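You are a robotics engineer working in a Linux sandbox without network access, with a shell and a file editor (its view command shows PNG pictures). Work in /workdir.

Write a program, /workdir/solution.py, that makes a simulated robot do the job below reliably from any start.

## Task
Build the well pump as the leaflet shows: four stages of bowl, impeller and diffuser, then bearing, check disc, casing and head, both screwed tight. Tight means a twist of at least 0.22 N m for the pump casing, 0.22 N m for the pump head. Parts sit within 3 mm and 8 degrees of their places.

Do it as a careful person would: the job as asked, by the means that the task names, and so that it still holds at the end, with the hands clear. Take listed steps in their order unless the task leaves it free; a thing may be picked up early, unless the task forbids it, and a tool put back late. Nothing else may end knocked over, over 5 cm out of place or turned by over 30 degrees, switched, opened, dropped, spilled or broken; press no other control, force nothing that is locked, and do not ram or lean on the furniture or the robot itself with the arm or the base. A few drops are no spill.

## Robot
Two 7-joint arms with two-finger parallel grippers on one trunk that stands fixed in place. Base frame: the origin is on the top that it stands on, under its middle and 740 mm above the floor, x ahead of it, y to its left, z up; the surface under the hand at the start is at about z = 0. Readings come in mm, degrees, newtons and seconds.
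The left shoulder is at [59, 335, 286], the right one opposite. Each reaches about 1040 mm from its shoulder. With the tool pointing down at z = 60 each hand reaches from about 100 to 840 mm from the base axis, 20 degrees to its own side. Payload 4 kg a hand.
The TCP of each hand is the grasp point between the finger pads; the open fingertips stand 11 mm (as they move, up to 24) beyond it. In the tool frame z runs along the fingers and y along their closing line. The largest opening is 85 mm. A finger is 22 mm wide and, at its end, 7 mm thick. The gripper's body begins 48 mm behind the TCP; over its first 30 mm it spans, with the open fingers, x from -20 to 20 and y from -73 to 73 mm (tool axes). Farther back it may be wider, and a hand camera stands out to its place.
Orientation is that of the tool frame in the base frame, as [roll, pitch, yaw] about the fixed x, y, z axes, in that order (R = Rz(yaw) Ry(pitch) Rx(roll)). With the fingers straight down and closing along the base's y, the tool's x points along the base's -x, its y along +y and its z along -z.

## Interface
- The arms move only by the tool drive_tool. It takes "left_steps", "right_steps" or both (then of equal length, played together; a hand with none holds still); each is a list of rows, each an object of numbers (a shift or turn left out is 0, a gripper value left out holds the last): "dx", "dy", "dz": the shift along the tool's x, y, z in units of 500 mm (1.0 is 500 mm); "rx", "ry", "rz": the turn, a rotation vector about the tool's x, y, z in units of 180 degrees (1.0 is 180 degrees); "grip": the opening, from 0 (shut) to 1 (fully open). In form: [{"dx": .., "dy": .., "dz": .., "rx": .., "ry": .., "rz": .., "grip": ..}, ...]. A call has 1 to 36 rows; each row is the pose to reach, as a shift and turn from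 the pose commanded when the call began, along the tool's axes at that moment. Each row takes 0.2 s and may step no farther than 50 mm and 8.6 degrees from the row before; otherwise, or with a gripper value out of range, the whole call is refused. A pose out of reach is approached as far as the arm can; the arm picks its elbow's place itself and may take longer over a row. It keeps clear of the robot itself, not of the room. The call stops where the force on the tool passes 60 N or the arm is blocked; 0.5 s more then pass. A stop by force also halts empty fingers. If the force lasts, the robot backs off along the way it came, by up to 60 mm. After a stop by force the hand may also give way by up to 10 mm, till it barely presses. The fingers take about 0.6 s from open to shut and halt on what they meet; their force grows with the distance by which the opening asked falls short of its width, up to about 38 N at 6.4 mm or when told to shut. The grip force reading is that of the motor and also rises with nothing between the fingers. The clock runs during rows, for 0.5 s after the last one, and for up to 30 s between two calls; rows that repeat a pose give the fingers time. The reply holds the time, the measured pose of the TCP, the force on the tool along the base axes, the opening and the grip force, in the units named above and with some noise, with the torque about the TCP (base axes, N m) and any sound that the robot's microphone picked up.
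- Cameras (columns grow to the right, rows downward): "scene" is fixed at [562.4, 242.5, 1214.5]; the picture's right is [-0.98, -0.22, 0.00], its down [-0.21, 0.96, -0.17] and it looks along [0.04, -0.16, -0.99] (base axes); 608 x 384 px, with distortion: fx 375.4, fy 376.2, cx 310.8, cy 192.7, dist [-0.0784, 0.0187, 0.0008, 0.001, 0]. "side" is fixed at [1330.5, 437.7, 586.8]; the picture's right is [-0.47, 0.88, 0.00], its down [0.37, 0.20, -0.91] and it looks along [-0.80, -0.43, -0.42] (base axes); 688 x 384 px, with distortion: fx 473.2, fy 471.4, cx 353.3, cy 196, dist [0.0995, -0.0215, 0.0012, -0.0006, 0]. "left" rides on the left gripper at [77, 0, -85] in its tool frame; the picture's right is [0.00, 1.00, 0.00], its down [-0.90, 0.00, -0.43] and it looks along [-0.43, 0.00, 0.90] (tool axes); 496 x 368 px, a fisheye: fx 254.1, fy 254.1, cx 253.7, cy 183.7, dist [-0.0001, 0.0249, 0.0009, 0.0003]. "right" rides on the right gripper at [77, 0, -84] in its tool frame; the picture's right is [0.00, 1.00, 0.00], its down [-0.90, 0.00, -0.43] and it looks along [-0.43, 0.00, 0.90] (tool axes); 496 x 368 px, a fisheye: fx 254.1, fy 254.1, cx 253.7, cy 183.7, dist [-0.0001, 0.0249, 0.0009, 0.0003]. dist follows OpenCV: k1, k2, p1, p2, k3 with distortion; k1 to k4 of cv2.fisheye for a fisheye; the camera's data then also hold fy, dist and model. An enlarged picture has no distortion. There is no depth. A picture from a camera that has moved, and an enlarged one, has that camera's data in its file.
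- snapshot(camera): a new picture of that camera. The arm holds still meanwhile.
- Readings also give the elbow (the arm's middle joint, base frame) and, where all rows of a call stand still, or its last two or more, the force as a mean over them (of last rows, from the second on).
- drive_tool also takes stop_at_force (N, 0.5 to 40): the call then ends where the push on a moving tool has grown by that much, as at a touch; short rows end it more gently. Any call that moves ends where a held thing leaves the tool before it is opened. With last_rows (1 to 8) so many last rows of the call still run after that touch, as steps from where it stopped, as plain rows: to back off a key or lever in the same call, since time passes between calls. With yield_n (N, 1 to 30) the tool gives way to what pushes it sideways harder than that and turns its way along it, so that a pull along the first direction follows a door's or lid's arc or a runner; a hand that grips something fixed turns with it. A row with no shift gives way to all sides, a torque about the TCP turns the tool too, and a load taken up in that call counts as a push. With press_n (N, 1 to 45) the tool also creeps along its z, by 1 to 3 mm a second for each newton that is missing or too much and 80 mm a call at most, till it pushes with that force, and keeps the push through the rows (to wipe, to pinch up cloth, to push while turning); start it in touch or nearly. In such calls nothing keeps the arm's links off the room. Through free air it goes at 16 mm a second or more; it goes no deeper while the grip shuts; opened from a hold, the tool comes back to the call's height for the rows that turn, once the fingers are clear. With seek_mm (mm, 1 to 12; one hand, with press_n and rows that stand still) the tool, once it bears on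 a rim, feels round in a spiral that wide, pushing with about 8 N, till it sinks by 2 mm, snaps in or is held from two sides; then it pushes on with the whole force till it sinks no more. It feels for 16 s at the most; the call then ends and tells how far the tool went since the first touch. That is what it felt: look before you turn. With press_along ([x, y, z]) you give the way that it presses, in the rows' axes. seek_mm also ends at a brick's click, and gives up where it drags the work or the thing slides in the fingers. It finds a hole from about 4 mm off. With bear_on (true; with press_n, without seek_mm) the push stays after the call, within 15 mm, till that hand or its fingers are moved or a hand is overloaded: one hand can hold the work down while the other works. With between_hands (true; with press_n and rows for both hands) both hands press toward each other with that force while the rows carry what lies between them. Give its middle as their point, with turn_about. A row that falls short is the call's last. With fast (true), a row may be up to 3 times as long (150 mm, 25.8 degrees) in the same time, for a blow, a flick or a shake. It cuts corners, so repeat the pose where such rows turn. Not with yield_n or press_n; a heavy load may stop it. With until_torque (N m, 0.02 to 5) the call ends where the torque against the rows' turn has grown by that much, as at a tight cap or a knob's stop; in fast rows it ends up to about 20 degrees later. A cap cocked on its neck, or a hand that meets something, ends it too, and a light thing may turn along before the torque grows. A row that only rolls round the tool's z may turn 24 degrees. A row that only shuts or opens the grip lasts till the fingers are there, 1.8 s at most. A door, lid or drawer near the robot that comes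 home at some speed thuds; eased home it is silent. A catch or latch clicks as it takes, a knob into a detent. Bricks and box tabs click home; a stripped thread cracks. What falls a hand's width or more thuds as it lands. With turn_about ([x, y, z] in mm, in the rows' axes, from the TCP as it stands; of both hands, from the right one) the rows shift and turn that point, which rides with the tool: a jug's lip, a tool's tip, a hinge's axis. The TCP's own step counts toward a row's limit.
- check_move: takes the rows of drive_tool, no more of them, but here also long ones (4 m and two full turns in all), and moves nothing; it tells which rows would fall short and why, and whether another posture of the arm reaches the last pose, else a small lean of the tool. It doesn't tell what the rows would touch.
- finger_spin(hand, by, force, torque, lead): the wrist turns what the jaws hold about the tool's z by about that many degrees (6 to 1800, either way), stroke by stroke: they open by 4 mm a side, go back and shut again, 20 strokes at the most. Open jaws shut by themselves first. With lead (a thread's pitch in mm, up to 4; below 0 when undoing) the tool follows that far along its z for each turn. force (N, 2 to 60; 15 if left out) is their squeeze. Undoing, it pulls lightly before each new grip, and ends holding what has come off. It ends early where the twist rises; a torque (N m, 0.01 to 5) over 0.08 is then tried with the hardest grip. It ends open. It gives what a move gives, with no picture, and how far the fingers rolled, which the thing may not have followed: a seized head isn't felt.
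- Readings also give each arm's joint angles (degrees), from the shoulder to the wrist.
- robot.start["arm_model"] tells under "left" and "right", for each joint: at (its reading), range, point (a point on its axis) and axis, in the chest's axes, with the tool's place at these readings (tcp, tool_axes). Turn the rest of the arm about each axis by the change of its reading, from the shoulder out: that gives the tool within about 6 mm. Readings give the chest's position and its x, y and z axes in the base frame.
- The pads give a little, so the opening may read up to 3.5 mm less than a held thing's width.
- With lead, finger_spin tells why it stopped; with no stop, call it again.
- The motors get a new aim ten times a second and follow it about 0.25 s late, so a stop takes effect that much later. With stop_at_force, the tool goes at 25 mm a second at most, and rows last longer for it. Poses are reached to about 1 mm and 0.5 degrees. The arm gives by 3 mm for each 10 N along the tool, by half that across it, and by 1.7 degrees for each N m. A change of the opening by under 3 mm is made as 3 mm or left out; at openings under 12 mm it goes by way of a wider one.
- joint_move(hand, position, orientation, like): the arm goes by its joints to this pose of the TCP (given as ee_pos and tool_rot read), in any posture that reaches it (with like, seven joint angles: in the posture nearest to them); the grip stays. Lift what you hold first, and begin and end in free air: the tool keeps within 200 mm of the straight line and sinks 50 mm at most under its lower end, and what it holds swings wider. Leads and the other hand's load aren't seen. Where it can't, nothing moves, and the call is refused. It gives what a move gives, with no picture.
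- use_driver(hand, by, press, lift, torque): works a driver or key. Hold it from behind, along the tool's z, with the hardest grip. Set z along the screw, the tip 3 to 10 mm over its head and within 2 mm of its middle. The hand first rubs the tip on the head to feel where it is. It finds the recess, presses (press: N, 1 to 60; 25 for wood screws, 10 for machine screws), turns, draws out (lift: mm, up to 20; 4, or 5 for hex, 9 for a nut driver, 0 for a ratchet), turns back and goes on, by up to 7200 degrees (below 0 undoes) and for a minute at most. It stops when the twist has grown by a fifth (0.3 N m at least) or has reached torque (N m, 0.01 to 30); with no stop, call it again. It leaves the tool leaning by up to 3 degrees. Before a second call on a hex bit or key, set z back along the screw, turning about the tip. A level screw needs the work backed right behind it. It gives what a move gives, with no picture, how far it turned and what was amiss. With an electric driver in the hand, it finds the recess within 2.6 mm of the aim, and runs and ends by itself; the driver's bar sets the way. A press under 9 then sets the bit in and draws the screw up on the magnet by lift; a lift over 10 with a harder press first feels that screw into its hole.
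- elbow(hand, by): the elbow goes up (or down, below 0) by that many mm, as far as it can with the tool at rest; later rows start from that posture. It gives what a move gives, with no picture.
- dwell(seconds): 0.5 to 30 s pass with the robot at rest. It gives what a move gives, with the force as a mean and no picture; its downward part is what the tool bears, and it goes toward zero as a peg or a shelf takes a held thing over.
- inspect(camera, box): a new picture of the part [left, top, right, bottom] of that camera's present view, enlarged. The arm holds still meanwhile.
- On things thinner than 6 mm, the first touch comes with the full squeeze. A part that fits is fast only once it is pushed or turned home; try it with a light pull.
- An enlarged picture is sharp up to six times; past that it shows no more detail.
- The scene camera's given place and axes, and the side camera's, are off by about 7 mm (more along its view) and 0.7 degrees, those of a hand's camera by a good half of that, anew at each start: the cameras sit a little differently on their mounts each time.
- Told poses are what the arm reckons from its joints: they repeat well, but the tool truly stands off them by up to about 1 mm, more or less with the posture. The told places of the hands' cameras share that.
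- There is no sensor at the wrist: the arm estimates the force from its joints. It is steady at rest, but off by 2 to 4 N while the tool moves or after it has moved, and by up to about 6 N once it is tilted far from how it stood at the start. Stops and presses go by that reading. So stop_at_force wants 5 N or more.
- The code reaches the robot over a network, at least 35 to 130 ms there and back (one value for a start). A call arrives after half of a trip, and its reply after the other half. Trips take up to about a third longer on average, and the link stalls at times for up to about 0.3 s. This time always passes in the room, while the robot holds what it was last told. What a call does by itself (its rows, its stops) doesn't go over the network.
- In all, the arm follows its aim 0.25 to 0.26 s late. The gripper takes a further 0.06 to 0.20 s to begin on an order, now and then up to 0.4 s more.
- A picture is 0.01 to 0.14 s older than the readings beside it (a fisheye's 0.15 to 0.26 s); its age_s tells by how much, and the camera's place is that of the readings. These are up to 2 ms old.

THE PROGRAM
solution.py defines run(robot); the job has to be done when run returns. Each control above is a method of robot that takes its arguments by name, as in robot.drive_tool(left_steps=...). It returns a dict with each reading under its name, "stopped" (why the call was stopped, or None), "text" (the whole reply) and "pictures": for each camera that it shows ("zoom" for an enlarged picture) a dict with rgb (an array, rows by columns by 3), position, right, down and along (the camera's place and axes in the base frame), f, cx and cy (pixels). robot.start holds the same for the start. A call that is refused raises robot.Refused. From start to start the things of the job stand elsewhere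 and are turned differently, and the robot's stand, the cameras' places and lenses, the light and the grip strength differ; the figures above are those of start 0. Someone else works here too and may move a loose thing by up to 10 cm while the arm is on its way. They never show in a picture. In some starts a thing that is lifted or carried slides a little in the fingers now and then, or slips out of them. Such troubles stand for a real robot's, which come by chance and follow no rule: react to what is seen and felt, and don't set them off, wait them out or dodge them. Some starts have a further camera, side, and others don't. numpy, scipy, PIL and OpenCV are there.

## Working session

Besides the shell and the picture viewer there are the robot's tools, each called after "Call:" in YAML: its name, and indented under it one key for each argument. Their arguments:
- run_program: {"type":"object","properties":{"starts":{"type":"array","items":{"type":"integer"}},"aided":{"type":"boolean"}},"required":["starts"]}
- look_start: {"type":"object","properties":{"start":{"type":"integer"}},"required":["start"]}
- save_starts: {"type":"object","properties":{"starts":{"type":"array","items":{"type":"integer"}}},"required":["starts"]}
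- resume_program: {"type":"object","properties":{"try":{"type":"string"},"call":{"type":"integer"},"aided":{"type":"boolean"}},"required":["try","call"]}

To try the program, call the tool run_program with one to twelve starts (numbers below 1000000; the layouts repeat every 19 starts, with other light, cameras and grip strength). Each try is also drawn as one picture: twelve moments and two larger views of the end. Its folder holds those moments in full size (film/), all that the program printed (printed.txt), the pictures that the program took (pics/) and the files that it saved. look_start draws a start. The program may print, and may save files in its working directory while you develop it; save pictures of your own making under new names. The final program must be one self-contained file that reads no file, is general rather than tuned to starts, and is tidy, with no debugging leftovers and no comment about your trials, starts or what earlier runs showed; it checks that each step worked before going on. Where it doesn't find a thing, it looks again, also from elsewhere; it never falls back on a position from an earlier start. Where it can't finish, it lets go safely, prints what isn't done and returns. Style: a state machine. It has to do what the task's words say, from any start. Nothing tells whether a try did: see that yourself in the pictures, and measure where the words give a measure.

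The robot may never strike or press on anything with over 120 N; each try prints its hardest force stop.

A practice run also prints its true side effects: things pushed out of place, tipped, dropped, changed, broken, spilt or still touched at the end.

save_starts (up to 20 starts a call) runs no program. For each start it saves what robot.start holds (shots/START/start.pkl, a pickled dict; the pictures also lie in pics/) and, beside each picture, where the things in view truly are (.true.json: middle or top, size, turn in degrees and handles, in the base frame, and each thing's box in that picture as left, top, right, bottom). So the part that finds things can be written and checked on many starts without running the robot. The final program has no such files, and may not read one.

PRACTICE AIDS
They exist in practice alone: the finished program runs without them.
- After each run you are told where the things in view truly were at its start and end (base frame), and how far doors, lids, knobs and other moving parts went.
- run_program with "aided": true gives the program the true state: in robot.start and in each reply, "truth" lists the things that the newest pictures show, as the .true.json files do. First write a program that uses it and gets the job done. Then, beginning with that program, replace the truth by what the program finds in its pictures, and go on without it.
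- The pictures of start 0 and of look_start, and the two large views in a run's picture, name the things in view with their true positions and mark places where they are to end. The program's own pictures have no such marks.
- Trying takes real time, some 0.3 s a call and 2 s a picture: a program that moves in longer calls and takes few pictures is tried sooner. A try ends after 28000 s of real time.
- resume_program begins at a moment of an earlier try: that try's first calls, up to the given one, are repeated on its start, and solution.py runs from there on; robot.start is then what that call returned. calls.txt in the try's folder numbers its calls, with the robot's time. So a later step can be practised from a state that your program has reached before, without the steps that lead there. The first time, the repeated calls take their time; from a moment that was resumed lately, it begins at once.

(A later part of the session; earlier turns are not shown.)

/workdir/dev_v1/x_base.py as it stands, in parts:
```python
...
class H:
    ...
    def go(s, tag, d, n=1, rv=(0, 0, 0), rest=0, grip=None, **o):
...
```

```bash
cd /workdir && cat dev/x_base.py; cat dev/e10.py; sed -n 1,61p dev/e9.py; cat runs/027_start16/calls.txt | sed -n 88,100p | cut -c1-160
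```

```text
import numpy as np
from scipy.spatial.transform import Rotation as Ro
np.set_printoptions(precision=2, suppress=True, linewidth=200)
class H:
    def __init__(s, robot, side):
        s.r, s.side = robot, side; s.read(robot.start); s.cp, s.cR = s.p.copy(), s.R.copy(); s.p0, s.R0 = s.p.copy(), s.R.copy()
    def read(s, r):
        k = s.side; s.p = np.array(r[k+'_ee_pos']); s.R = Ro.from_euler('xyz', r[k+'_tool_rot'], degrees=True).as_matrix()
        s.F = np.array(r[k+'_ft_force']); s.T = np.array(r[k+'_torque']); s.gap = r[k+'_finger_gap']; s.rep = r
    def show(s, tag):
        print(tag, 'dp', s.p - s.p0, 'dR', Ro.from_matrix(s.R @ s.R0.T).as_rotvec(degrees=True), 'F', s.F, 'T', s.T, 'gap', s.gap, (s.rep.get('stopped') or '')[:60])
    def go(s, tag, d, n=1, rv=(0, 0, 0), rest=0, grip=None, **o):
        rows = []
        for i in list(range(1, n + 1)) + [n] * rest:
            v = s.cR.T @ np.array(d, float) * i / n / 500; w = s.cR.T @ np.array(rv, float) * i / n / 180
            rows.append(dict(zip(('dx','dy','dz','rx','ry','rz'), map(float, [*v, *w]))))
            if grip is not None: rows[-1]['grip'] = grip / 85
        s.read(s.r.drive_tool(**{s.side + '_steps': rows}, **o))
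        if s.rep['stopped'] or 'yield_n' in o or 'press_n' in o: s.cp, s.cR = s.p.copy(), s.R.copy()
        else: s.cp = s.cp + d; s.cR = Ro.from_rotvec(rv, degrees=True).as_matrix() @ s.cR
        s.show(tag)
        return s.rep['stopped']
def tr(robot, name, cam='scene'):
    T = robot.snapshot(camera=cam).get('truth') or []
    print('  truth', [(t['centre'], t['yaw'], t['tilt']) for t in T if name in t['name'] and t['centre'][2] > 30])
LEAFLET_LEAN,LEAFLET_WIDTH,LEAFLET_HEIGHT,WALL_BEHIND_LEAFLET=35,430,310,220
MODEL=@MODEL@
def run(robot):
    np.set_printoptions(precision=1,suppress=True,linewidth=200)
    r=robot.dwell(seconds=0.5); robot.start.update({k:v for k,v in r.items() if k!='pictures'}); print(list(robot.start))
    L=Arm(robot,'left'); Rr=Arm(robot,'right'); mL=mount(L)
    CL=Chain(MODEL,'left'); CR=Chain(MODEL,'right')
    S=np.array([485.25,6.0,0.])
    cur=[Pose(L.p,22,30)]
    def mv(goal,step=45,grip=None,**kw):
        poses=[(s.p,s.axes,grip) for s in replace(cur[0],p=L.p).steps_to(goal,step)]
        while poses:
            r=L.drive(poses[:36],**kw); poses=poses[36:]
            if r['stopped']: print(r['stopped']); break
        cur[0]=goal
        return r
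    def extra(r): return [l for l in r['text'].split('\n') if not l.startswith(('left_','right_','chest'))]
    def truth():
        r=robot.inspect(camera='side',box=[300,130,460,290]); print([(t['name'],t['centre'],t['yaw'],t['tilt']) for t in r['truth'] if t['name'] in('pump casing','pump head','top bearing','check disc')])
    C=np.array([544,-113,28.]); H=np.array([117,-197,0.])
    ob=Obstacles([upright(S,78,12),upright(S,30,202),upright([-20,0],60,900),upright(H,28,40)],Leaflet(np.array([700,-270,0.]),np.array([0,-1,0.])),upright(CL.shoulder,50,340),CR.body(Rr.q,85))
    for ln in (-30,-25,-20,-15,-10,0):
        gp=Pose(C-tool_axes(-10,ln)@[0,0,5],-10,ln)
        o=rehearse(CL,L.q,cur[0],[(gp.raised_to(260),80),(gp,80)],ob); print(ln,o)
        if o: break
    opts=[]
    for spot in ([620,100],):
        for az in (-80,):
            sp=Pose(at_height(spot,68)-tool_axes(az,90+ln)@[0,0,5],az,90+ln)
            o2=(0,1,1)
            if o2: opts.append((-min(o2[1],15)-min(o2[2],20),len(opts),sp,at_height(spot,0))); 
    print([(o[0],o[2].az,o[3]) for o in opts])
    _,_,sp,spot=min(opts)
    mv(gp.raised_to(260),grip=80); mv(gp.shifted([0,0,40])); mv(gp,step=15); mv(gp); L.say('at'); L.grip(0); L.say('shut')
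    mv(gp.raised_to(100)); L.take(robot.dwell(seconds=1)); L.say('lift'); L.snap()
    mv(gp.raised_to(250)); mv(sp.raised_to(250)); L.say('turned'); L.snap(); truth()
    mv(sp.shifted([0,0,12])); mv(sp.shifted([0,0,-8]),step=2,stop_at_force=7); L.say('set'); print(sp.p); L.grip(80); truth()
    mv(sp.shifted(-sp.axes[:,2]*70)); mv(cur[0].raised_to(250)); 
    spot=np.array([620.,100,0])
    def fit(c,P,r):
        f=c.rgb.astype(np.float32).sum(2); P=np.array(P,float)
        for w in (6,3,2):
            a=np.arange(0,360,5.); N=heading(a); t=np.linspace(-w,w,61)
            uv=c.project(P+N[:,None]*(r+t)[None,:,None]).astype(np.float32)
            pr=cv2.remap(f,uv[...,0],uv[...,1],cv2.INTER_LINEAR); k=gaussian_filter1d(pr,2,axis=1).argmax(1)
            x=np.linalg.lstsq(np.c_[N[:,:2],np.ones(72)],t[k],rcond=None)[0]; P[:2]+=x[:2]; r+=x[2]
        return P,r
    look=Pose(aim(mL,spot,300,tool_axes(22,30)),22,30); mv(look); c=zoom(L,mL,spot+[0,0,136],75)
    m=np.array(@ML@); c.p=c.p+c.R.T@m[:3]; c.R=Rot.from_rotvec(np.radians(m[3:6])).as_matrix()@c.R
    P,rr=fit(c,spot+[0,0,136],27.3); print('fit',P,rr); spot=at_height(P,0)
    top=Pose(spot+[0,0,136-5],0,0); mv(top.raised_to(200)); mv(top,step=15); mv(top); L.say('top'); L.grip(0); L.say('shut'); 
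    off=spot-L.p
    mv(top.raised_to(200)); mv(Pose(np.array([620,100,345.]),0,0)); L.say('lift'); L.snap()
    over=Pose(S+[0,0,210]-off,0,0); mv(over); mv(over); L.snap(); mv(over.shifted([0,0,-22]),step=10); mv(cur[0]);L.snap(); truth()
    for k in range(8):
        r=mv(over.shifted([0,0,-160]),step=2,stop_at_force=12); z=(L.p+off)[2]; print('stop at',L.p+off,L.F)
        if z<64: break
    truth()
    def spin(zt):
        for i in range(3):
            r=L.take(robot.finger_spin(hand='left',by=1440,force=25,lead=2,torque=0.35)); L.say('spin'); print(extra(r)); truth()
            if r['stopped']: break
        L.grip(85); robot.inspect(camera='side',box=[350,150,420,260])
        az=np.degrees(np.arctan2(L.R[1,0],L.R[0,0])); cur[0]=Pose(L.p,az,0); mv(cur[0].raised_to(290))
    spin(186)
    mv(Pose(np.array([450,20,290.]),0,30))
    ob=Obstacles([upright(S,78,12),upright(S,30,202),upright([-20,0],60,900)],Leaflet(np.array([700,-270,0.]),np.array([0,-1,0.])),upright(CL.shoulder,50,340),CR.body(Rr.q,85))
    opts=[]
    for az in np.arange(-180,150,15.):
        gp=Pose(tcp_for(H,az,30,56,11),az,30)
        o=rehearse(CL,L.q,cur[0],[(gp.raised_to(270),76),(gp,76)],ob)
        if o: opts.append((abs(az-22)/10-min(o[1],15)-min(o[2],20)/2,len(opts),gp))
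    gp=min(opts)[2]; print(gp)
    mv(gp.raised_to(270),grip=76); mv(gp.shifted([0,0,30])); mv(gp,step=15); mv(gp); L.grip(0); L.say('head'); L.snap()
    off=L.R.T@(H-L.p); mv(gp.raised_to(270)); over=Pose(S+[0,0,205]-hand(22,30)@off,22,30); mv(over.raised_to(270)); mv(over); mv(over); L.snap()
    r=mv(over.shifted([0,0,-30]),step=1,stop_at_force=10); print('head at',L.p+L.R@off,L.F); truth()
    L.grip(76); truth(); mv(over.raised_to(270)); mv(Pose(S+[0,0,270],0,0),grip=76); mv(Pose(S+[0,0,187+11+20],0,0),step=15); mv(cur[0])
    spin(0)
    robot.snapshot(camera='left'); robot.inspect(camera='side',box=[350,150,420,260])
LEAFLET_LEAN,LEAFLET_WIDTH,LEAFLET_HEIGHT,WALL_BEHIND_LEAFLET=35,430,310,220
MODEL=@MODEL@
def run(robot):
    np.set_printoptions(precision=1,suppress=True,linewidth=200)
    r=robot.dwell(seconds=0.5); robot.start.update({k:v for k,v in r.items() if k!='pictures'}); print(list(robot.start))
    L=Arm(robot,'left'); Rr=Arm(robot,'right'); mL=mount(L)
    CL=Chain(MODEL,'left'); CR=Chain(MODEL,'right')
    S=np.array([485.25,6.0,0.])
    cur=[Pose(L.p,22,30)]
    def mv(goal,step=45,grip=None,**kw):
        poses=[(s.p,s.axes,grip) for s in replace(cur[0],p=L.p).steps_to(goal,step)]
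        while poses:
            r=L.drive(poses[:36],**kw); poses=poses[36:]
            if r['stopped']: print(r['stopped']); break
        cur[0]=goal
        return r
    def extra(r): return [l for l in r['text'].split('\n') if not l.startswith(('left_','right_','chest'))]
    def truth():
        r=robot.inspect(camera='side',box=[300,130,460,290]); print([(t['name'],t['centre'],t['yaw'],t['tilt']) for t in r['truth'] if t['name'] in('pump casing','pump head','top bearing','check disc')])
    C=np.array([544,-113,28.]); H=np.array([117,-197,0.])
    ob=Obstacles([upright(S,78,12),upright(S,30,202),upright([-20,0],60,900),upright(H,28,40)],Leaflet(np.array([700,-270,0.]),np.array([0,-1,0.])),upright(CL.shoulder,50,340),CR.body(Rr.q,85))
    gp=Pose(C-tool_axes(-190,-30)@[0,0,5],-190,-30)
    o=rehearse(CL,L.q,cur[0],[(gp.raised_to(260),80),(gp,80)],ob); print(o)
    opts=[]
    for spot in ([544,-113],[600,-100],[640,0],[350,-100],[620,100]):
        for az in range(-180,100,20):
            sp=Pose(at_height(spot,68)-tool_axes(az,60)@[0,0,5],az,60)
            o2=rehearse(CL,o[0],gp,[(gp.raised_to(300),56),(sp.raised_to(300),56),(sp,56)],ob)
            if o2: opts.append((-min(o2[1],15)-min(o2[2],20),len(opts),sp,at_height(spot,0))); 
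    print([(o[0],o[2].az,o[3]) for o in opts])
    _,_,sp,spot=min(opts)
    mv(gp.raised_to(260),grip=80); mv(gp.shifted([0,0,40])); mv(gp,step=15); mv(gp); L.say('at'); L.grip(0); L.say('shut')
    mv(gp.raised_to(100)); L.take(robot.dwell(seconds=1)); L.say('lift'); L.snap()
    mv(gp.raised_to(300)); mv(sp.raised_to(300)); L.say('turned'); L.snap(); truth()
    mv(sp.shifted([0,0,12])); mv(sp.shifted([0,0,-8]),step=2,stop_at_force=7); L.say('set'); print(sp.p); L.grip(80); truth()
    mv(sp.shifted(-sp.axes[:,2]*70)); mv(cur[0].raised_to(250)); 
    spot=np.array([620.3,99.8,0])
    def fit(c,P,r):
        f=c.rgb.astype(np.float32).sum(2); P=np.array(P,float)
        for w in (6,3,2):
            a=np.arange(0,360,5.); N=heading(a); t=np.linspace(-w,w,61)
            uv=c.project(P+N[:,None]*(r+t)[None,:,None]).astype(np.float32)
            pr=cv2.remap(f,uv[...,0],uv[...,1],cv2.INTER_LINEAR); k=gaussian_filter1d(pr,2,axis=1).argmax(1)
            x=np.linalg.lstsq(np.c_[N[:,:2],np.ones(72)],t[k],rcond=None)[0]; P[:2]+=x[:2]; r+=x[2]
        return P,r
    look=Pose(aim(mL,spot,300,tool_axes(22,30)),22,30); mv(look); c=zoom(L,mL,spot+[0,0,136],75)
    m=np.array(@ML@); c.p=c.p+c.R.T@m[:3]; c.R=Rot.from_rotvec(np.radians(m[3:6])).as_matrix()@c.R
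    P,rr=fit(c,spot+[0,0,136],27.3); print('fit',P,rr); spot=at_height(P,0)
    top=Pose(spot+[0,0,136-5],0,0); mv(top.raised_to(200)); mv(top,step=15); mv(top); L.say('top'); L.grip(0); L.say('shut'); 
    off=spot-L.p
    mv(top.raised_to(345)); L.take(robot.dwell(seconds=1)); L.say('lift'); L.snap()
    over=Pose(S+[0,0,210]-off,0,0); mv(over); mv(over); L.snap(); mv(over.shifted([0,0,-22]),step=10); mv(cur[0]);L.snap(); truth()
    mv(over.shifted([0,0,-40]),step=2,stop_at_force=8); L.say('in'); print(L.p+off)
    mv(over.shifted([0,0,-135]),step=5,stop_at_force=10); L.say('down'); print(L.p+off)
    mv(over.shifted([0,0,-143]),step=1,stop_at_force=10); L.say('near'); print(L.p+off); truth()
    L.grip(70); truth(); mv(Pose(S+[0,0,186],0,0))
    r=L.take(robot.finger_spin(hand='left',by=-120,force=30)); L.say('unspin'); print(extra(r)); truth()
    r=L.take(robot.finger_spin(hand='left',by=240,force=30,lead=2,torque=0.3)); L.say('spin'); print(extra(r)); truth()
    L.grip(0); mv(Pose(S+[0,0,192],0,0),step=1,stop_at_force=10); L.say('up'); truth()
    for k in range(3):
        mv(Pose(S+[0,0,191-k*2],-60*(k+1),0),step=1); L.say('turn'); truth()
88 133.2 s drive_tool
89 135.3 s drive_tool
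90 135.4 s inspect
91 137.0 s drive_tool
92 137.0 s inspect
93 138.3 s drive_tool
94 139.1 s drive_tool
95 139.8 s drive_tool
96 140.6 s drive_tool
97 142.5 s drive_tool
98 144.4 s drive_tool
99 146.6 s drive_tool
100 147.5 s drive_tool
```

```bash
cd /workdir && for r in 019_start0 019_start3 020_start1 020_start2 020_start4 020_start5 020_start6 020_start7 020_start8 020_start9 021_start10 021_start11 021_start12 021_start13; do [ -f runs/$r/log.txt ] && { echo -n "$r: "; ./lg $r 150 | awk '/ insert .* impeller/{p=1} /check|recover/{p=0} p' | grep -E "feel -(12|1[0-9]|[2-9][0-9]|10[0-9])\.[0-9] (25|40)" | sed -E 's/.*feel (-[0-9.]+) ([0-9]+) (True|False) F \[([^]]*)\] part \[([^]]*)\]/\2\3[\4]/' | tr '\n' ' ' | sed 's/False/-/g; s/True/JAM/g' | cut -c1-330; echo; }; done
```

```text
019_start0: 25-[-0.6 -1.4 12.7] 40-[-0.3 -1.7 21. ] 25-[0.1 1.5 0.9] 40-[-0.5 0.7 0.3] 25-[-2.5 2.4 12.2] 40-[-2.9 0.6 10.9] 25-[-1.3 2.4 7.2] 40-[-9.7 7.6 28.8] 40-[-5.5 1.3 21.2] 

019_start3: 25-[ 0. -1.7 7.6] 40-[-1.6 -2.3 17.5] 25-[-1.4 0.7 7.1] 40-[-3. -1.4 14.5] 25-[-1.1 -1. 8.7] 40JAM[ 2. 1.9 -2.3] 40-[-6.8 -2.3 26. ] 25-[-5.5 1.1 11.5] 40-[-10.4 4. 29.1] 

020_start4: 25-[ 1.9 -1.9 9.6] 40-[ 0.3 -2.2 18.7] 25-[-0.2 1. 8.4] 40-[ 1. -0.6 10.5] 25-[-1.3 1.9 10.8] 40JAM[ 2.4 -3.3 -9.2] 40JAM[ 1.1 -0.6 -0.9] 25-[-1.3 1.1 10.8] 40-[-1.8 2.8 23. ] 25-[-1. -2. 9.7] 40-[-2.8 -4.4 19.3] 

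020_start5: 25-[-3.8 0.8 5.8] 40-[-4.5 0.9 11.9] 25-[-5.1 -2. 19. ] 40-[-6.1 -1.1 15.2] 25-[0.9 1. 8.6] 40-[ 1.9 4. 17.2] 25-[-3.7 2. 5. ] 40-[-3.2 1.5 6.7] 

020_start6: 25-[-1.9 -2.7 8.5] 40-[-2.6 -2.3 14.9] 25-[ 0. -0.9 8.1] 40-[-0.7 -4.7 17. ] 25-[ 0. -3. 7.4] 40-[-0.6 -2.5 13.6] 25-[-0.8 -3.6 9.4] 40-[-2.9 -5.3 15.4] 

020_start7: 25-[-3.2 -3.4 7.6] 40-[-2.9 -3.7 12.3] 25-[-1.2 3.8 7.9] 40-[-0.9 3.7 14.9] 25-[1.5 0.5 2.9] 40-[ 0.1 5.7 13.3] 25-[-3.1 -3. 8.6] 40-[-4.2 -1.9 11.1] 

020_start8: 25-[-0.9 -2.8 9.5] 40-[-1.3 -4.9 17. ] 25-[-0.8 -3.2 10.1] 40-[-0.5 -5.5 20.1] 25-[-4.4 1.9 18.7] 40-[-5.4 3.2 24.8] 25-[-1.6 -3.4 7.5] 40-[-3.8 -7.7 15.5] 

020_start9: 25-[ 0.9 -1.7 11.1] 40-[-1.6 -3.2 17.9] 25-[-1.1 -1.4 10. ] 40-[-2.2 -1. 18. ] 25-[-3. 4.1 11.6] 40-[-4.8 4.3 22.8] 25-[-0.9 2.7 8. ] 40-[-1.8 4.2 13.3] 

021_start10: 
021_start11: 
021_start12: 
021_start13: 
```

```bash
cd /workdir && cat > /tmp/x1.py <<'EOF'
def run(robot):
    h = H(robot, 'left'); az = -50; fw = np.array([np.cos(np.radians(az)), np.sin(np.radians(az)), 0]); sd = np.cross([0, 0, 1], fw); U = np.array([0, 0, 1.])
    B = np.array([fw, sd, U])
    def show(tag):
        T = robot.snapshot(camera='left').get('truth') or []
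        print(tag, 'dp', B @ (h.p - h.p0), 'dR', B @ Ro.from_matrix(h.R @ h.R0.T).as_rotvec(degrees=True), 'F', (B @ h.F).round(1), 'T', B @ h.T, [(t['centre'], t['yaw'], t['tilt']) for t in T if 'impeller' in t['name'] and t['centre'][2] > 30], (h.rep.get('stopped') or '')[:30])
    h.show = show
    show('0')
    for i in range(10): h.go(f'd{2*i+2}', -2 * U, 2, rest=2)
    for i in range(3): h.go(f'e{i}', -6 * U, 3, rest=2)
EOF
cat dev/x_base.py /tmp/x1.py > solution.py
```

```text
(no output)
```

Call:
resume_program:
  try: "027_start16"
  call: 97
  aided: true

```text
start 16: the program ran to its end; ended at 161 s after 27 calls; force stops 0; side effects: wp impeller is still touched; wp impeller does not stay where it was left; picture: runs/028_start16/film.png
truly, at the start (base frame, mm): pump bowl middle [460.0, 141.0, 7.0], turned 165.0 degrees; pump impeller middle [470.0, -189.0, 12.0], turned 34.0 degrees; pump diffuser middle [716.0, 39.0, 7.0], turned 155.0 degrees; pump bowl middle [945.0, -33.0, 7.0], turned 103.0 degrees; pump impeller middle [259.0, 140.0, 12.0], turned 118.0 degrees; pump diffuser middle [811.0, 159.0, 7.0], turned 90.0 degrees; pump bowl middle [860.0, -160.0, 7.0], turned 30.0 degrees; pump impeller middle [595.0, 48.0, 12.0], turned 141.0 degrees; pump diffuser middle [720.0, -141.0, 7.0], turned 144.0 degrees; pump bowl middle [615.0, -51.0, 7.0], turned -61.0 degrees; pump impeller middle [510.0, -107.0, 12.0], turned 166.0 degrees; pump diffuser middle [611.0, 179.0, 7.0], turned -131.0 degrees; top bearing middle [360.0, 236.0, 9.0], turned 83.0 degrees; check disc middle [405.0, -296.0, 13.0], turned 99.0 degrees; pump casing middle [281.0, -96.0, 28.0], turned 7.0 degrees; pump head middle [84.0, 192.0,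 20.0], turned 13.0 degrees
truly, at the end (base frame, mm): pump bowl middle [485.0, 4.0, 70.0], turned 118.0 degrees; pump impeller middle [470.0, -189.0, 12.0], turned 34.0 degrees; pump diffuser middle [716.0, 39.0, 7.0], turned 155.0 degrees; pump bowl middle [945.0, -33.0, 7.0], turned 103.0 degrees; pump impeller middle [259.0, 140.0, 12.0], turned 118.0 degrees; pump diffuser middle [811.0, 159.0, 7.0], turned 90.0 degrees; pump bowl middle [860.0, -160.0, 7.0], turned 30.0 degrees; pump impeller middle [486.0, 4.0, 177.0], turned 120.0 degrees; pump diffuser middle [720.0, -141.0, 7.0], turned 144.0 degrees; pump bowl middle [615.0, -51.0, 7.0], turned -61.0 degrees; pump impeller middle [510.0, -107.0, 12.0], turned 166.0 degrees; pump diffuser middle [611.0, 179.0, 7.0], turned -131.0 degrees; top bearing middle [360.0, 236.0, 9.0], turned 83.0 degrees; check disc middle [405.0, -296.0, 13.0], turned 99.0 degrees; pump casing middle [281.0, -96.0, 28.0], turned 7.0 degrees; pump head middle [84.0, 192.0, 20.0], turned 13.0 degrees
0 dp [0. 0. 0.] dR [0. 0. 0.] F [ 0.4  0.3 -2.3] T [-0.16  0.12  0.17] [([485.0, 5.0, 184.0], 119.0, 0)] 
d2 dp [-0.32  0.4  -1.4 ] dR [-0.  -0.1  0. ] F [-0.3  1.8  1.5] T [-0.35  0.18  0.07] [([485.0, 5.0, 183.0], 119.0, 0)] 
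d4 dp [-0.32  0.4  -1.4 ] dR [-0.  -0.1  0. ] F [-1.1  1.8  3.8] T [-0.37  0.17  0.07] [([485.0, 5.0, 183.0], 119.0, 0)] 
d6 dp [-0.38  0.32 -1.4 ] dR [ 0.09 -0.2   0.05] F [-2.5  1.7  7.3] T [-0.37  0.19  0.07] [([485.0, 5.0, 183.0], 119.0, 0)] 
d8 dp [-0.37  0.18 -1.5 ] dR [ 0.17 -0.2   0.  ] F [-3.8  1.5 10.6] T [-0.38  0.23  0.06] [([485.0, 5.0, 183.0], 119.0, 0)] 
d10 dp [-0.06 -0.08 -4.4 ] dR [ 0.17 -0.3   0.  ] F [-1.7  1.1  8.8] T [-0.32  0.35  0.11] [([485.0, 5.0, 180.0], 119.0, 0)] 
d12 dp [-0.13 -0.15 -4.7 ] dR [ 0.17 -0.3   0.  ] F [-3.   0.8 12.1] T [-0.31  0.41  0.12] [([485.0, 5.0, 180.0], 119.0, 0)] 
d14 dp [-0.13 -0.15 -5.6 ] dR [ 0.17 -0.4   0.  ] F [-5.1 -0.2 12.3] T [-0.16  0.13  0.17] [([485.0, 5.0, 179.0], 119.0, 0)] 
d16 dp [ 0.09 -0.21 -5.8 ] dR [ 0.26 -0.5   0.05] F [-5.3 -0.8 15.6] T [-0.13  0.22  0.23] [([485.0, 5.0, 179.0], 119.0, 1)] 
d18 dp [ 0.56  0.05 -6.7 ] dR [ 0.25 -0.6  -0.05] F [-6.1 -0.7 18.1] T [-0.29  0.12  0.19] [([486.0, 4.0, 179.0], 119.0, 4)] 
d20 dp [ 1.06  0.02 -7.4 ] dR [ 0.25 -0.8   0.05] F [-9.1 -0.9 20.5] T [-0.38 -0.22  0.2 ] [([486.0, 4.0, 178.0], 119.0, 6)] 
e0 dp [ 1.27  0.11 -8.6 ] dR [ 0.42 -1.3   0.05] F [-9.6 -0.8 27.6] T [-0.4  -0.21  0.2 ] [([486.0, 4.0, 178.0], 120.0, 7)] 
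e1 dp [ 1.43 -0.16 -9.9 ] dR [ 0.5  -1.6   0.01] F [-13.4  -0.9  36.4] T [-0.4   0.02  0.19] [([486.0, 4.0, 178.0], 120.0, 7)] 
e2 dp [  1.08  -0.12 -10.6 ] dR [ 0.67 -1.81  0.01] F [-17.6  -1.5  46.8] T [-0.43  0.06  0.22] [([486.0, 4.0, 177.0], 120.0, 6)]
```

```bash
cd /workdir && cat > /tmp/x1.py <<'EOF'
def run(robot):
    h = H(robot, 'left'); az = -50; fw = np.array([np.cos(np.radians(az)), np.sin(np.radians(az)), 0]); sd = np.cross([0, 0, 1], fw); U = np.array([0, 0, 1.])
    B = np.array([fw, sd, U])
    def show(tag):
        T = robot.snapshot(camera='left').get('truth') or []
        print(tag, 'dp', B @ (h.p - h.p0), 'dR', B @ Ro.from_matrix(h.R @ h.R0.T).as_rotvec(degrees=True), 'F', (B @ h.F).round(1), [(t['centre'], t['yaw'], t['tilt']) for t in T if 'impeller' in t['name'] and t['centre'][2] > 30], (h.rep.get('stopped') or '')[:30])
    h.show = show
    def home():
        h.go('up', h.p0 + 25 * U - h.cp, 10, rest=2); h.go('home', -25 * U, 10, rv=Ro.from_matrix(h.R0 @ h.cR.T).as_rotvec(degrees=True), rest=3)
    h.go('d6', -6 * U, 3, rest=4)
    h.go('wait', 0 * U, 1, rest=10)
    h.go('b2', -2 * fw, 2, rest=4)
    h.go('b4', -2 * fw, 2, rest=4)
    for i in range(4): h.go(f'd{i}', -3 * U - 2 * fw, 3, rest=3)
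    for i in range(3): h.go(f'e{i}', -6 * U, 3, rest=3)
    home()
    h.go('yield', -36 * U, 24, rest=2, yield_n=1.5)
    h.go('yield', -36 * U, 12, rest=2, yield_n=1.5)
EOF
cat dev/x_base.py /tmp/x1.py > solution.py
```

```text
(no output)
```

Call:
resume_program:
  try: "027_start16"
  call: 97
  aided: true

```text
start 16: the program ran to its end; ended at 179 s after 30 calls; force stops 0; side effects: wp impeller is still touched; picture: runs/029_start16/film.png
truly, at the start (base frame, mm): pump bowl middle [460.0, 141.0, 7.0], turned 165.0 degrees; pump impeller middle [470.0, -189.0, 12.0], turned 34.0 degrees; pump diffuser middle [716.0, 39.0, 7.0], turned 155.0 degrees; pump bowl middle [945.0, -33.0, 7.0], turned 103.0 degrees; pump impeller middle [259.0, 140.0, 12.0], turned 118.0 degrees; pump diffuser middle [811.0, 159.0, 7.0], turned 90.0 degrees; pump bowl middle [860.0, -160.0, 7.0], turned 30.0 degrees; pump impeller middle [595.0, 48.0, 12.0], turned 141.0 degrees; pump diffuser middle [720.0, -141.0, 7.0], turned 144.0 degrees; pump bowl middle [615.0, -51.0, 7.0], turned -61.0 degrees; pump impeller middle [510.0, -107.0, 12.0], turned 166.0 degrees; pump diffuser middle [611.0, 179.0, 7.0], turned -131.0 degrees; top bearing middle [360.0, 236.0, 9.0], turned 83.0 degrees; check disc middle [405.0, -296.0, 13.0], turned 99.0 degrees; pump casing middle [281.0, -96.0, 28.0], turned 7.0 degrees; pump head middle [84.0, 192.0, 20.0], turned 13.0 degrees
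truly, at the end (base frame, mm): pump bowl middle [485.0, 4.0, 70.0], turned 118.0 degrees; pump impeller middle [470.0, -189.0, 12.0], turned 34.0 degrees; pump diffuser middle [716.0, 39.0, 7.0], turned 155.0 degrees; pump bowl middle [945.0, -33.0, 7.0], turned 103.0 degrees; pump impeller middle [259.0, 140.0, 12.0], turned 118.0 degrees; pump diffuser middle [811.0, 159.0, 7.0], turned 90.0 degrees; pump bowl middle [860.0, -160.0, 7.0], turned 30.0 degrees; pump impeller middle [480.0, 11.0, 180.0], turned 115.0 degrees; pump diffuser middle [720.0, -141.0, 7.0], turned 144.0 degrees; pump bowl middle [615.0, -51.0, 7.0], turned -61.0 degrees; pump impeller middle [510.0, -107.0, 12.0], turned 166.0 degrees; pump diffuser middle [611.0, 179.0, 7.0], turned -131.0 degrees; top bearing middle [360.0, 236.0, 9.0], turned 83.0 degrees; check disc middle [405.0, -296.0, 13.0], turned 99.0 degrees; pump casing middle [281.0, -96.0, 28.0], turned 7.0 degrees; pump head middle [84.0, 192.0, 20.0], turned 13.0 degrees
d6 dp [-0.36  0.04 -2.2 ] dR [ 0.09 -0.2  -0.05] F [-2.3  2.5  5.1] [([485.0, 5.0, 182.0], 119.0, 0)] 
wait dp [-0.36  0.04 -2.3 ] dR [ 0.09 -0.2  -0.05] F [-2.3  2.3  5. ] [([485.0, 5.0, 182.0], 119.0, 0)] 
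b2 dp [-0.36  0.04 -3.3 ] dR [ 0.08 -0.5  -0.05] F [0.9 3.1 2.3] [([485.0, 5.0, 182.0], 119.0, 1)] 
b4 dp [-1.    0.05 -3.5 ] dR [ 0.08 -0.7  -0.05] F [3.8 2.5 2.3] [([485.0, 5.0, 181.0], 119.0, 1)] 
d0 dp [-1.22  0.11 -3.5 ] dR [ 0.08 -1.   -0.05] F [5.1 1.7 5.2] [([485.0, 5.0, 181.0], 119.0, 1)] 
d1 dp [-1.5   0.08 -3.8 ] dR [ 0.16 -1.5  -0.1 ] F [7.7 0.1 7.8] [([485.0, 5.0, 181.0], 119.0, 2)] 
d2 dp [-3.75 -0.12 -5.1 ] dR [ 0.16 -1.6  -0.1 ] F [ 6.4 -0.9 10.9] [([484.0, 6.0, 180.0], 118.0, 10)] 
d3 dp [-4.17 -0.15 -5.4 ] dR [ 0.33 -1.9   0.01] F [ 6.6 -0.5 15.1] [([484.0, 7.0, 180.0], 119.0, 11)] 
e0 dp [-4.75 -0.06 -7.3 ] dR [ 0.41 -2.   -0.14] F [ 1.5 -0.5 22.2] [([484.0, 7.0, 180.0], 119.0, 12)] 
e1 dp [-4.58 -0.33 -9.2 ] dR [ 0.58 -2.01 -0.14] F [-1.4 -0.4 30.8] [([484.0, 6.0, 180.0], 120.0, 11)] 
e2 dp [-4.43 -0.46 -9.7 ] dR [ 0.83 -2.11 -0.18] F [-5.1 -1.1 40.9] [([484.0, 6.0, 179.0], 120.0, 11)] 
up dp [-0.13  0.63 25.  ] dR [-0.  -0.1  0.1] F [ 0.1  2.1 -1.6] [([487.0, 4.0, 214.0], 120.0, 9)] 
home dp [0.12 0.29 0.1 ] dR [0. 0. 0.] F [-1.2  1.2 -0.9] [([487.0, 4.0, 189.0], 120.0, 9)] 
yield dp [ -9.43  -0.97 -11.  ] dR [ 1.73 -0.12  0.6 ] F [2.5 2.  1. ] [([482.0, 9.0, 181.0], 118.0, 26)] 
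yield dp [-17.13  -0.51 -15.8 ] dR [ 0.95 -6.11  0.16] F [12.   3.7  9.5] [([480.0, 11.0, 180.0], 115.0, 38)]
```

```bash
cd /workdir && cat > /tmp/x1.py <<'EOF'
def run(robot):
    h = H(robot, 'left'); az = -50; fw = np.array([np.cos(np.radians(az)), np.sin(np.radians(az)), 0]); sd = np.cross([0, 0, 1], fw); U = np.array([0, 0, 1.])
    B = np.array([fw, sd, U])
    def show(tag):
        T = robot.snapshot(camera='left').get('truth') or []
        print(tag, 'dp', (B @ (h.p - h.p0)).round(1), 'lag', (B @ (h.p - h.cp)).round(1), 'F', (B @ h.F).round(1), [(t['centre'][2], t['yaw'], t['tilt']) for t in T if 'impeller' in t['name'] and t['centre'][2] > 30], (h.rep.get('stopped') or '')[:30])
    h.show = show
    def home():
        h.go('up', h.p0 + 35 * U - h.cp, 15, rest=2); h.go('home', -35 * U, 15, rv=Ro.from_matrix(h.R0 @ h.cR.T).as_rotvec(degrees=True), rest=3)
    F0 = h.F.copy()
    for i in range(18):
        h.go(f'd{i}', -2.5 * U + 0.35 * (h.F - F0) * (1, 1, 0), 1, rest=1)
        if h.p[2] < h.p0[2] - 22: break
    home()
    h.go('yield', -36 * U, 24, rest=2, yield_n=2)
    h.go('yield', -36 * U, 12, rest=2, yield_n=2)
EOF
cat dev/x_base.py /tmp/x1.py > solution.py
```

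```text
(no output)
```

Call:
resume_program:
  try: "027_start16"
  call: 97
  aided: true

```text
start 16: the program ran to its end; ended at 173 s after 40 calls; force stops 1, the hardest at 61 N; side effects: none; picture: runs/030_start16/film.png
truly, at the start (base frame, mm): pump bowl middle [460.0, 141.0, 7.0], turned 165.0 degrees; pump impeller middle [470.0, -189.0, 12.0], turned 34.0 degrees; pump diffuser middle [716.0, 39.0, 7.0], turned 155.0 degrees; pump bowl middle [945.0, -33.0, 7.0], turned 103.0 degrees; pump impeller middle [259.0, 140.0, 12.0], turned 118.0 degrees; pump diffuser middle [811.0, 159.0, 7.0], turned 90.0 degrees; pump bowl middle [860.0, -160.0, 7.0], turned 30.0 degrees; pump impeller middle [595.0, 48.0, 12.0], turned 141.0 degrees; pump diffuser middle [720.0, -141.0, 7.0], turned 144.0 degrees; pump bowl middle [615.0, -51.0, 7.0], turned -61.0 degrees; pump impeller middle [510.0, -107.0, 12.0], turned 166.0 degrees; pump diffuser middle [611.0, 179.0, 7.0], turned -131.0 degrees; top bearing middle [360.0, 236.0, 9.0], turned 83.0 degrees; check disc middle [405.0, -296.0, 13.0], turned 99.0 degrees; pump casing middle [281.0, -96.0, 28.0], turned 7.0 degrees; pump head middle [84.0, 192.0, 20.0], turned 13.0 degrees
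truly, at the end (base frame, mm): pump bowl middle [485.0, 4.0, 70.0], turned 118.0 degrees; pump impeller middle [470.0, -189.0, 12.0], turned 34.0 degrees; pump diffuser middle [716.0, 39.0, 7.0], turned 155.0 degrees; pump bowl middle [945.0, -33.0, 7.0], turned 103.0 degrees; pump impeller middle [259.0, 140.0, 12.0], turned 118.0 degrees; pump diffuser middle [811.0, 159.0, 7.0], turned 90.0 degrees; pump bowl middle [860.0, -160.0, 7.0], turned 30.0 degrees; pump impeller middle [485.0, 5.0, 160.0], turned 120.0 degrees; pump diffuser middle [720.0, -141.0, 7.0], turned 144.0 degrees; pump bowl middle [615.0, -51.0, 7.0], turned -61.0 degrees; pump impeller middle [510.0, -107.0, 12.0], turned 166.0 degrees; pump diffuser middle [611.0, 179.0, 7.0], turned -131.0 degrees; top bearing middle [360.0, 236.0, 9.0], turned 83.0 degrees; check disc middle [405.0, -296.0, 13.0], turned 99.0 degrees; pump casing middle [281.0, -96.0, 28.0], turned 7.0 degrees; pump head middle [84.0, 192.0, 20.0], turned 13.0 degrees
d0 dp [-0.4  0.3 -1.2] lag [-0.4  0.3  1.3] F [0.5 0.6 1.3] [(183.0, 119.0, 0)] 
d1 dp [-0.4  0.2 -1.3] lag [-0.5  0.1  3.7] F [-1.   0.6  5.1] [(183.0, 119.0, 0)] 
d2 dp [-0.4  0.1 -1.3] lag [ 0.  -0.1  6.2] F [-3.1  0.3 10. ] [(183.0, 119.0, 0)] 
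d3 dp [-0.4  0.2 -5.1] lag [1.2 0.1 4.9] F [-2.3 -1.6  7.9] [(180.0, 119.0, 0)] 
d4 dp [-0.6  0.2 -5.3] lag [2.1 0.7 7.2] F [-1.3  0.7 11.6] [(180.0, 119.0, 0)] 
d5 dp [-0.7  0.1 -5.6] lag [2.5 0.4 9.4] F [-2.3  1.5 14.9] [(179.0, 119.0, 0)] 
d6 dp [-0.9 -0.  -7. ] lag [ 3.2 -0.1 10.5] F [-3.6  0.2 16.2] [(178.0, 119.0, 1)] 
d7 dp [-1.2  0.2 -7.8] lag [ 4.3  0.2 12.2] F [ 0.1  2.1 17.9] [(177.0, 119.0, 1)] 
d8 dp [-1.3  0.3 -8.2] lag [ 4.4 -0.3 14.3] F [-0.4 -0.5 22.2] [(177.0, 119.0, 1)] 
d9 dp [ -1.2  -0.  -10.6] lag [ 4.8 -0.4 14.4] F [-0.2 -0.7 21.6] [(174.0, 119.0, 1)] 
d10 dp [ -1.4   0.1 -13. ] lag [ 4.8  0.1 14.5] F [ 1.7  1.1 21.5] [(172.0, 119.0, 1)] 
d11 dp [ -1.1   0.  -15.5] lag [ 4.6 -0.3 14.5] F [-2.   0.6 21.4] [(169.0, 119.0, 1)] 
d12 dp [ -1.2   0.1 -17.7] lag [ 5.3 -0.3 14.8] F [-0.2 -2.1 19.8] [(167.0, 119.0, 1)] 
d13 dp [ -1.1   0.  -20.1] lag [ 5.6  0.5 14.9] F [-1.3  0.5 19.8] [(165.0, 119.0, 1)] 
d14 dp [ -1.1  -0.1 -22. ] lag [ 6.2  0.3 15.5] F [ 0.6  1.8 20.5] [(163.0, 119.0, 1)] 
d15 dp [ -1.2   0.1 -24.5] lag [ 6.  -0.  15.5] F [ 1.2 -1.  22.2] [(161.0, 119.0, 1)] 
up dp [-2.7  0.7  8.9] lag [0. 0. 0.] F [-0.9 -0.3 -2.1] [(161.0, 120.0, 1)] stopped in row 10 (left hand):
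home dp [ -2.1   0.9 -10.5] lag [ 0.6  0.2 15.6] F [-11.5   1.2  25.6] [(160.0, 120.0, 0)] 
yield dp [  0.    1.3 -10.1] lag [0. 0. 0.] F [-1.6  1.2  0.5] [(160.0, 120.0, 2)] stopped in row 20 (left hand):
yield dp [ -4.7   1.4 -12.5] lag [0. 0. 0.] F [-0.7  2.3 15.4] [(160.0, 120.0, 2)]
```

```bash
cd /workdir && ./lg 027_start9 190 | awk '/ choose 14 casing/{p=1} / choose 16/{p=0} p' | head -60; echo; ./lg 027_start1 190 | awk '/ choose 14 casing/{p=1} / choose 16/{p=0} p' | grep -v "feel\|text" | head -90
```

```text
[390 619s] choose 14 casing r [340.9 30.3 288.3] az 52 lean 30 gap 23.7
[390 619s] look_closer 14 casing r [340.9 30.3 288.3] az 52 lean 30 gap 23.7
[395 625s] posture casing [ 636.3 -153.6 0. ] -> [ 644.8 -164.9 0. ] yaw 44 tilt 90 score 0.96 [([643.0, -165.0, 28.0], 44.0, 90)]
[395 625s] choose 14 casing r [ 615.5 -178. 217.7] az 15 lean 20 gap 84.9
[395 625s] look_closer 14 casing r [ 615.5 -178. 217.7] az 15 lean 20 gap 84.9
[398 629s] posture casing [ 602.6 -130. 0. ] -> [ 617.9 -135.4 0. ] yaw 43 tilt 90 score 0.62 [([643.0, -165.0, 28.0], 44.0, 90)]
[398 629s] choose 14 casing r [ 560.8 -140.2 217.5] az 20 lean 20 gap 84.9
[400 634s] choose 14 casing r [ 293.6 -328.7 358.4] az 0 lean 25 gap 84.9
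[400 634s] !! Trouble('there is no room to take it') [ 293.6 -328.7 358.4] 84.9 [ 0.7 -30.2 0.2 122.1 0.4 63. -0.4]
[400 634s] recover 14 casing r [ 293.6 -328.7 358.4] az 0 lean 25 gap 84.9
[402 639s] survey 14 casing r [ 294. -328.6 358.6] az 0 lean 25 gap 84.9
[411 639s] parts [('head', 430, -123), ('casi', 640, -140)]
[411 639s] choose 14 casing r [ 294. -328.6 358.6] az 0 lean 25 gap 84.9
[411 639s] pick right [ 641. -140.9 0. ] casing az 42 lean 0 up 90 cpu 0.1
[411 639s] approach 14 casing r [ 294. -328.6 358.6] az 0 lean 25 gap 84.9
[417 649s] posture casing [ 633.9 -162.1 0. ] -> [ 644.5 -165.1 0. ] yaw 44 tilt 90 score 0.96 [([643.0, -165.0, 28.0], 44.0, 90)]
[417 649s] grasp 14 casing r [ 606.6 -166. 217.2] az 42 lean 20 gap 84.9
[424 660s] carry 14 casing r [ 644.6 -165.1 296.5] az 44 lean 0 gap 55.7
[426 665s] fit gauge casing [348. 35.2 228.3] d [-0.3 -0.9 -0.1] t [ 0. -0. 0.] share 0.76 [([347.0, 35.0, 296.0], -68.0, 0)]
[426 665s] insert 14 casing r [349. 30.5 296.4] az 112 lean 90 gap 55.7
[431 675s] feel -139.9 12 False F [ 2.9 -0.1 4.4] part [ 0.3 0.1 66.5]
[432 678s] feel -15.5 10 True F [4.2 1.8 4.1] part [ 0. -0.1 61.6]
[432 678s] check 14 casing r [346.9 30.5 129.7] az 112 lean 90 gap 55.7
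[434 679s] fit measure casing [346.1 34.9 61.3] d [-0.3 0.1 -0.5] t [ 0. -0. -0.] share 0.71 [([345.0, 35.0, 129.0], -68.0, 0)]
[435 681s] tighten 15 casing r [347.5 30.2 321.3] az 112 lean 90 gap 68.3
[438 758s] text finger_spin ['fingers rolled: 930.0', 'strokes: 6']
[439 784s] text finger_spin ['fingers rolled: 143.0', 'strokes: 3', 'stopped: the twist at the wrist rose to the torque asked for']
[441 785s] fit measure casing [346.6 34. 54.9] d [ 1.2 -0.2 -1.6] t [0. 0. 0.] share 0.74 [([345.0, 35.0, 123.0], -66.0, 0)]

[387 646s] choose 14 casing r [342.5 -68.9 287.9] az 63 lean 30 gap 23.5
[387 646s] look_closer 14 casing r [342.5 -68.9 287.9] az 63 lean 30 gap 23.5
[393 652s] posture casing [ 489.4 -331.2 0. ] -> [ 462.8 -334.6 0. ] yaw 181 tilt 90 score 0.62 [([496.0, -292.0, 28.0], -1.0, 90)]
[393 652s] choose 14 casing r [ 438.7 -324.2 215.6] az 1 lean 20 gap 85.1
[393 652s] look_closer 14 casing r [ 438.7 -324.2 215.6] az 1 lean 20 gap 85.1
[396 656s] posture casing [ 496.1 -298. 0. ] -> [ 495.8 -292.5 0. ] yaw -2 tilt 90 score 0.88 [([496.0, -292.0, 28.0], -1.0, 90)]
[396 656s] choose 14 casing r [ 455.6 -265.7 215.9] az 9 lean 20 gap 85.1
[396 656s] pick right [ 495.8 -292.5 0. ] casing az -2 lean -20 up 70 cpu 0.1
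[396 656s] approach 14 casing r [ 455.6 -265.7 215.9] az 9 lean 20 gap 85.1
[402 662s] posture casing [ 495.8 -292.5 0. ] -> [ 495.9 -292.7 0. ] yaw -2 tilt 90 score 0.82 [([496.0, -292.0, 28.0], -1.0, 90)]
[402 662s] grasp 14 casing r [ 448.7 -289. 215.8] az -2 lean 20 gap 85.1
[408 673s] !! Trouble('stopped in row 7 (right hand): the held thing left the tool; the commanded pose is now the measured one') [ 498.2 -292.2 298.3] 0.0 [-21.9 44.8 -58.7 63.3 26.8 106.8 -
[408 673s] recover 14 casing r [ 498.2 -292.2 298.3] az -2 lean -20 gap 0.0
[410 677s] survey 14 casing r [ 498.3 -292.2 298.2] az -2 lean -20 gap 28.0
[421 682s] parts [('casi', 456, -248), ('head', 415, -421), ('casi', 456, -330)]
[421 682s] look_for_lost 14 casing r [ 294.6 -328.5 358.8] az 0 lean 25 gap 28.0
[425 689s] choose 14 casing r [ 469.6 -292.7 309.1] az 5 lean 30 gap 85.1
[425 689s] look_closer 14 casing r [ 469.6 -292.7 309.1] az 5 lean 30 gap 85.1
[431 695s] posture casing [ 456.4 -248.9 0. ] -> [ 430.7 -253.9 0. ] yaw -3 tilt 90 score 0.64 [([458.0, -293.0, 28.0], -92.0, 90)]
[431 695s] choose 14 casing r [ 409.3 -256.9 216. ] az 12 lean 20 gap 85.1
[431 695s] look_closer 14 casing r [ 409.3 -256.9 216. ] az 12 lean 20 gap 85.1
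[434 699s] posture casing [ 459.2 -297.6 0. ] -> [ 457.5 -295.4 0. ] yaw -1 tilt 90 score 0.78 [([458.0, -293.0, 28.0], -92.0, 90)]
[434 699s] choose 14 casing r [ 412.7 -295.1 215.7] az 5 lean 20 gap 85.1
[436 703s] choose 14 casing r [ 294. -328.9 358.9] az -0 lean 25 gap 85.1
[436 703s] pick right [ 421. -418. 0.] head az -89 lean 30 up 30 cpu 4.4
[436 703s] approach 14 casing r [ 294. -328.9 358.9] az -0 lean 25 gap 85.1
[442 714s] posture head [ 417.7 -422.2 0. ] -> [ 417.5 -423.2 0. ] yaw 0 tilt 0 score 0.90 [([418.0, -423.0, 20.0], -178.0, 0)]
[442 714s] grasp 14 casing r [ 420.6 -414. 120.1] az -89 lean 30 gap 85.1
[449 725s] put_down 14 casing r [ 417.1 -419.8 262.2] az -89 lean 30 gap 56.0
[450 731s] !! Trouble('stopped in row 23 (right hand): the held thing left the tool; the commanded pose is now the measured one') [268.6 62. 159.8] 0.0 [ 14.7 30.8 -63.9 129.1 86.3 30. -82.3
[450 731s] recover 14 casing r [268.6 62. 159.8] az 62 lean 30 gap 0.0
[452 734s] survey 14 casing r [268.7 61.8 159.7] az 62 lean 30 gap 28.0
[463 741s] parts [('casi', 456, -248), ('bowl', 241, 244), ('casi', 458, -332)]
[463 741s] look_for_lost 14 casing r [ 294.5 -328.5 358.9] az 0 lean 25 gap 28.0
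[468 751s] choose 14 casing r [253.8 37.4 309. ] az 62 lean 30 gap 85.1
[468 751s] pick right [ 456.4 -248.9 0. ] casing az 180 lean 0 up 90 cpu 2.7
[468 751s] approach 14 casing r [253.8 37.4 309. ] az 62 lean 30 gap 85.1
[474 761s] posture casing [ 454.9 -254.2 0. ] -> [ 481.3 -251.9 0. ] yaw -2 tilt 90 score 0.60 [([458.0, -293.0, 28.0], -92.0, 90)]
[474 761s] choose 14 casing r [ 503.7 -251.2 215.7] az 180 lean 20 gap 85.1
[474 761s] pick right [ 458.4 -332.5 0. ] casing az 0 lean 0 up 90 cpu 2.8
[474 761s] approach 14 casing r [ 503.7 -251.2 215.7] az 180 lean 20 gap 85.1
[480 774s] posture casing [ 451.6 -334.4 0. ] -> [ 425.3 -337. 0. ] yaw 180 tilt 90 score 0.68 [([458.0, -293.0, 28.0], -92.0, 90)]
[480 774s] choose 14 casing r [ 410.4 -330.9 215.1] az 0 lean 20 gap 85.1
[480 774s] pick right [ 425.3 -337. 0. ] casing az 0 lean 0 up 90 cpu 2.7
[480 774s] approach 14 casing r [ 410.4 -330.9 215.1] az 0 lean 20 gap 85.1
[486 781s] posture casing [ 459.8 -331.1 0. ] -> [ 456.5 -335.4 0. ] yaw -1 tilt 90 score 0.72 [([458.0, -293.0, 28.0], -92.0, 90)]
[486 781s] choose 14 casing r [ 377.1 -335.2 215.4] az 0 lean 20 gap 85.1
[486 781s] pick right [ 481.3 -251.9 0. ] casing az -2 lean 0 up 90 cpu 2.6
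[486 781s] approach 14 casing r [ 377.1 -335.2 215.4] az 0 lean 20 gap 85.1
[492 790s] posture casing [ 462.7 -258.7 0. ] -> [ 437.5 -254.9 0. ] yaw -3 tilt 90 score 0.59 [([458.0, -293.0, 28.0], -92.0, 90)]
[492 790s] choose 14 casing r [ 434.3 -248.9 214.9] az -2 lean 20 gap 85.1
[492 790s] pick right [ 437.5 -254.9 0. ] casing az 177 lean 0 up 90 cpu 2.6
[492 790s] approach 14 casing r [ 434.3 -248.9 214.9] az -2 lean 20 gap 85.1
[498 803s] posture casing [ 453.8 -291.4 0. ] -> [ 457.3 -292.5 0. ] yaw -2 tilt 90 score 0.81 [([458.0, -293.0, 28.0], -92.0, 90)]
[498 803s] choose 14 casing r [ 485.2 -259. 215.2] az 177 lean 20 gap 85.1
[500 814s] choose 14 casing r [ 294.8 -328.4 358.7] az 0 lean 25 gap 85.1
[500 814s] !! Trouble('there is no room to take it') [ 294.8 -328.4 358.7] 85.1 [ -0.7 -29.9 -0.5 121.9 -0.2 63. 0.3]
[500 814s] recover 14 casing r [ 294.8 -328.4 358.7] az 0 lean 25 gap 85.1
[502 818s] survey 14 casing r [ 294.8 -328.3 358.7] az 0 lean 25 gap 85.1
[511 818s] parts [('casi', 456, -248), ('head', 254, 248), ('casi', 458, -304)]
[511 818s] choose 14 casing r [ 294.8 -328.3 358.7] az 0 lean 25 gap 85.1
[511 818s] look_closer 14 casing r [ 294.8 -328.3 358.7] az 0 lean 25 gap 85.1
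[517 828s] posture casing [ 456.4 -248.9 0. ] -> [ 430.3 -254. 0. ] yaw -2 tilt 90 score 0.59 [([458.0, -293.0, 28.0], -92.0, 90)]
[517 828s] choose 14 casing r [ 409.7 -257. 216.6] az 12 lean 20 gap 85.1
[517 828s] look_closer 14 casing r [ 409.7 -257. 216.6] az 12 lean 20 gap 85.1
[520 832s] posture casing [ 457.8 -296.7 0. ] -> [ 458.1 -294.3 0. ] yaw -2 tilt 90 score 0.89 [([458.0, -293.0, 28.0], -92.0, 90)]
[520 832s] choose 14 casing r [ 412.3 -296.6 215.8] az 5 lean 20 gap 85.1
[522 836s] choose 14 casing r [ 294. -328.5 358.9] az -0 lean 25 gap 85.1
[522 836s] !! Trouble('there is no room to take it') [ 294. -328.5 358.9] 85.1 [ -1. -30.1 -0.5 122. -0.4 63.1 0.4]
[522 836s] recover 14 casing r [ 294. -328.5 358.9] az -0 lean 25 gap 85.1
[524 841s] survey 14 casing r [ 294.5 -328.4 358.9] az -0 lean 25 gap 85.1
[533 841s] parts [('casi', 456, -248), ('head', 254, 248), ('casi', 456, -330)]
[533 841s] choose 14 casing r [ 294.5 -328.4 358.9] az -0 lean 25 gap 85.1
[533 841s] pick right [ 456.4 -248.9 0. ] casing az 0 lean 0 up 90 cpu 1.9
[533 841s] approach 14 casing r [ 294.5 -328.4 358.9] az -0 lean 25 gap 85.1
[539 851s] posture casing [ 456.4 -248.9 0. ] -> [ 482.7 -254.3 0. ] yaw -2 tilt 90 score 0.56 [([458.0, -293.0, 28.0], -92.0, 90)]
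[539 851s] choose 14 casing r [ 409.5 -246.4 215.9] az 0 lean 20 gap 85.1
[539 851s] pick right [ 460.2 -293.1 0. ] casing az -0 lean -20 up 70 cpu 0.3
[539 851s] approach 14 casing r [ 409.5 -246.4 215.9] az 0 lean 20 gap 85.1
[543 855s] posture casing [ 459.9 -296.2 0. ] -> [ 458. -294.5 0. ] yaw -2 tilt 90 score 0.80 [([458.0, -293.0, 28.0], -92.0, 90)]
[543 855s] grasp 14 casing r [ 413. -291.2 215.6] az -0 lean 20 gap 85.1
[547 865s] carry 14 casing r [ 459.4 -294.5 298. ] az -2 lean -20 gap 55.7
[549 870s] fit gauge casing [345. -65.3 227.2] d [ 0.1 0.5 -0.1] t [ 0. -0. 0.] share 0.73 [([345.0, -65.0, 296.0], -54.0, 0)]
[549 870s] insert 14 casing r [348. -68.9 297.1] az 123 lean 70 gap 55.7
[555 883s] check 14 casing r [347.8 -68.8 130. ] az 123 lean 70 gap 55.7
[557 884s] fit measure casing [345.5 -65.3 60.1] d [-0.5 -0.3 -0.5] t [-0. -0. 0.] share 0.76 [([345.0, -65.0, 129.0], -53.0, 0)]
[558 886s] tighten 15 casing r [347.6 -69.8 323.5] az 123 lean 70 gap 68.0
[566 989s] fit measure casing [344.9 -66. 54.9] d [ 0.9 -0.3 -1.6] t [-0. 0. 0.] share 0.73 [([345.0, -65.0, 123.0], -52.0, 0)]
```

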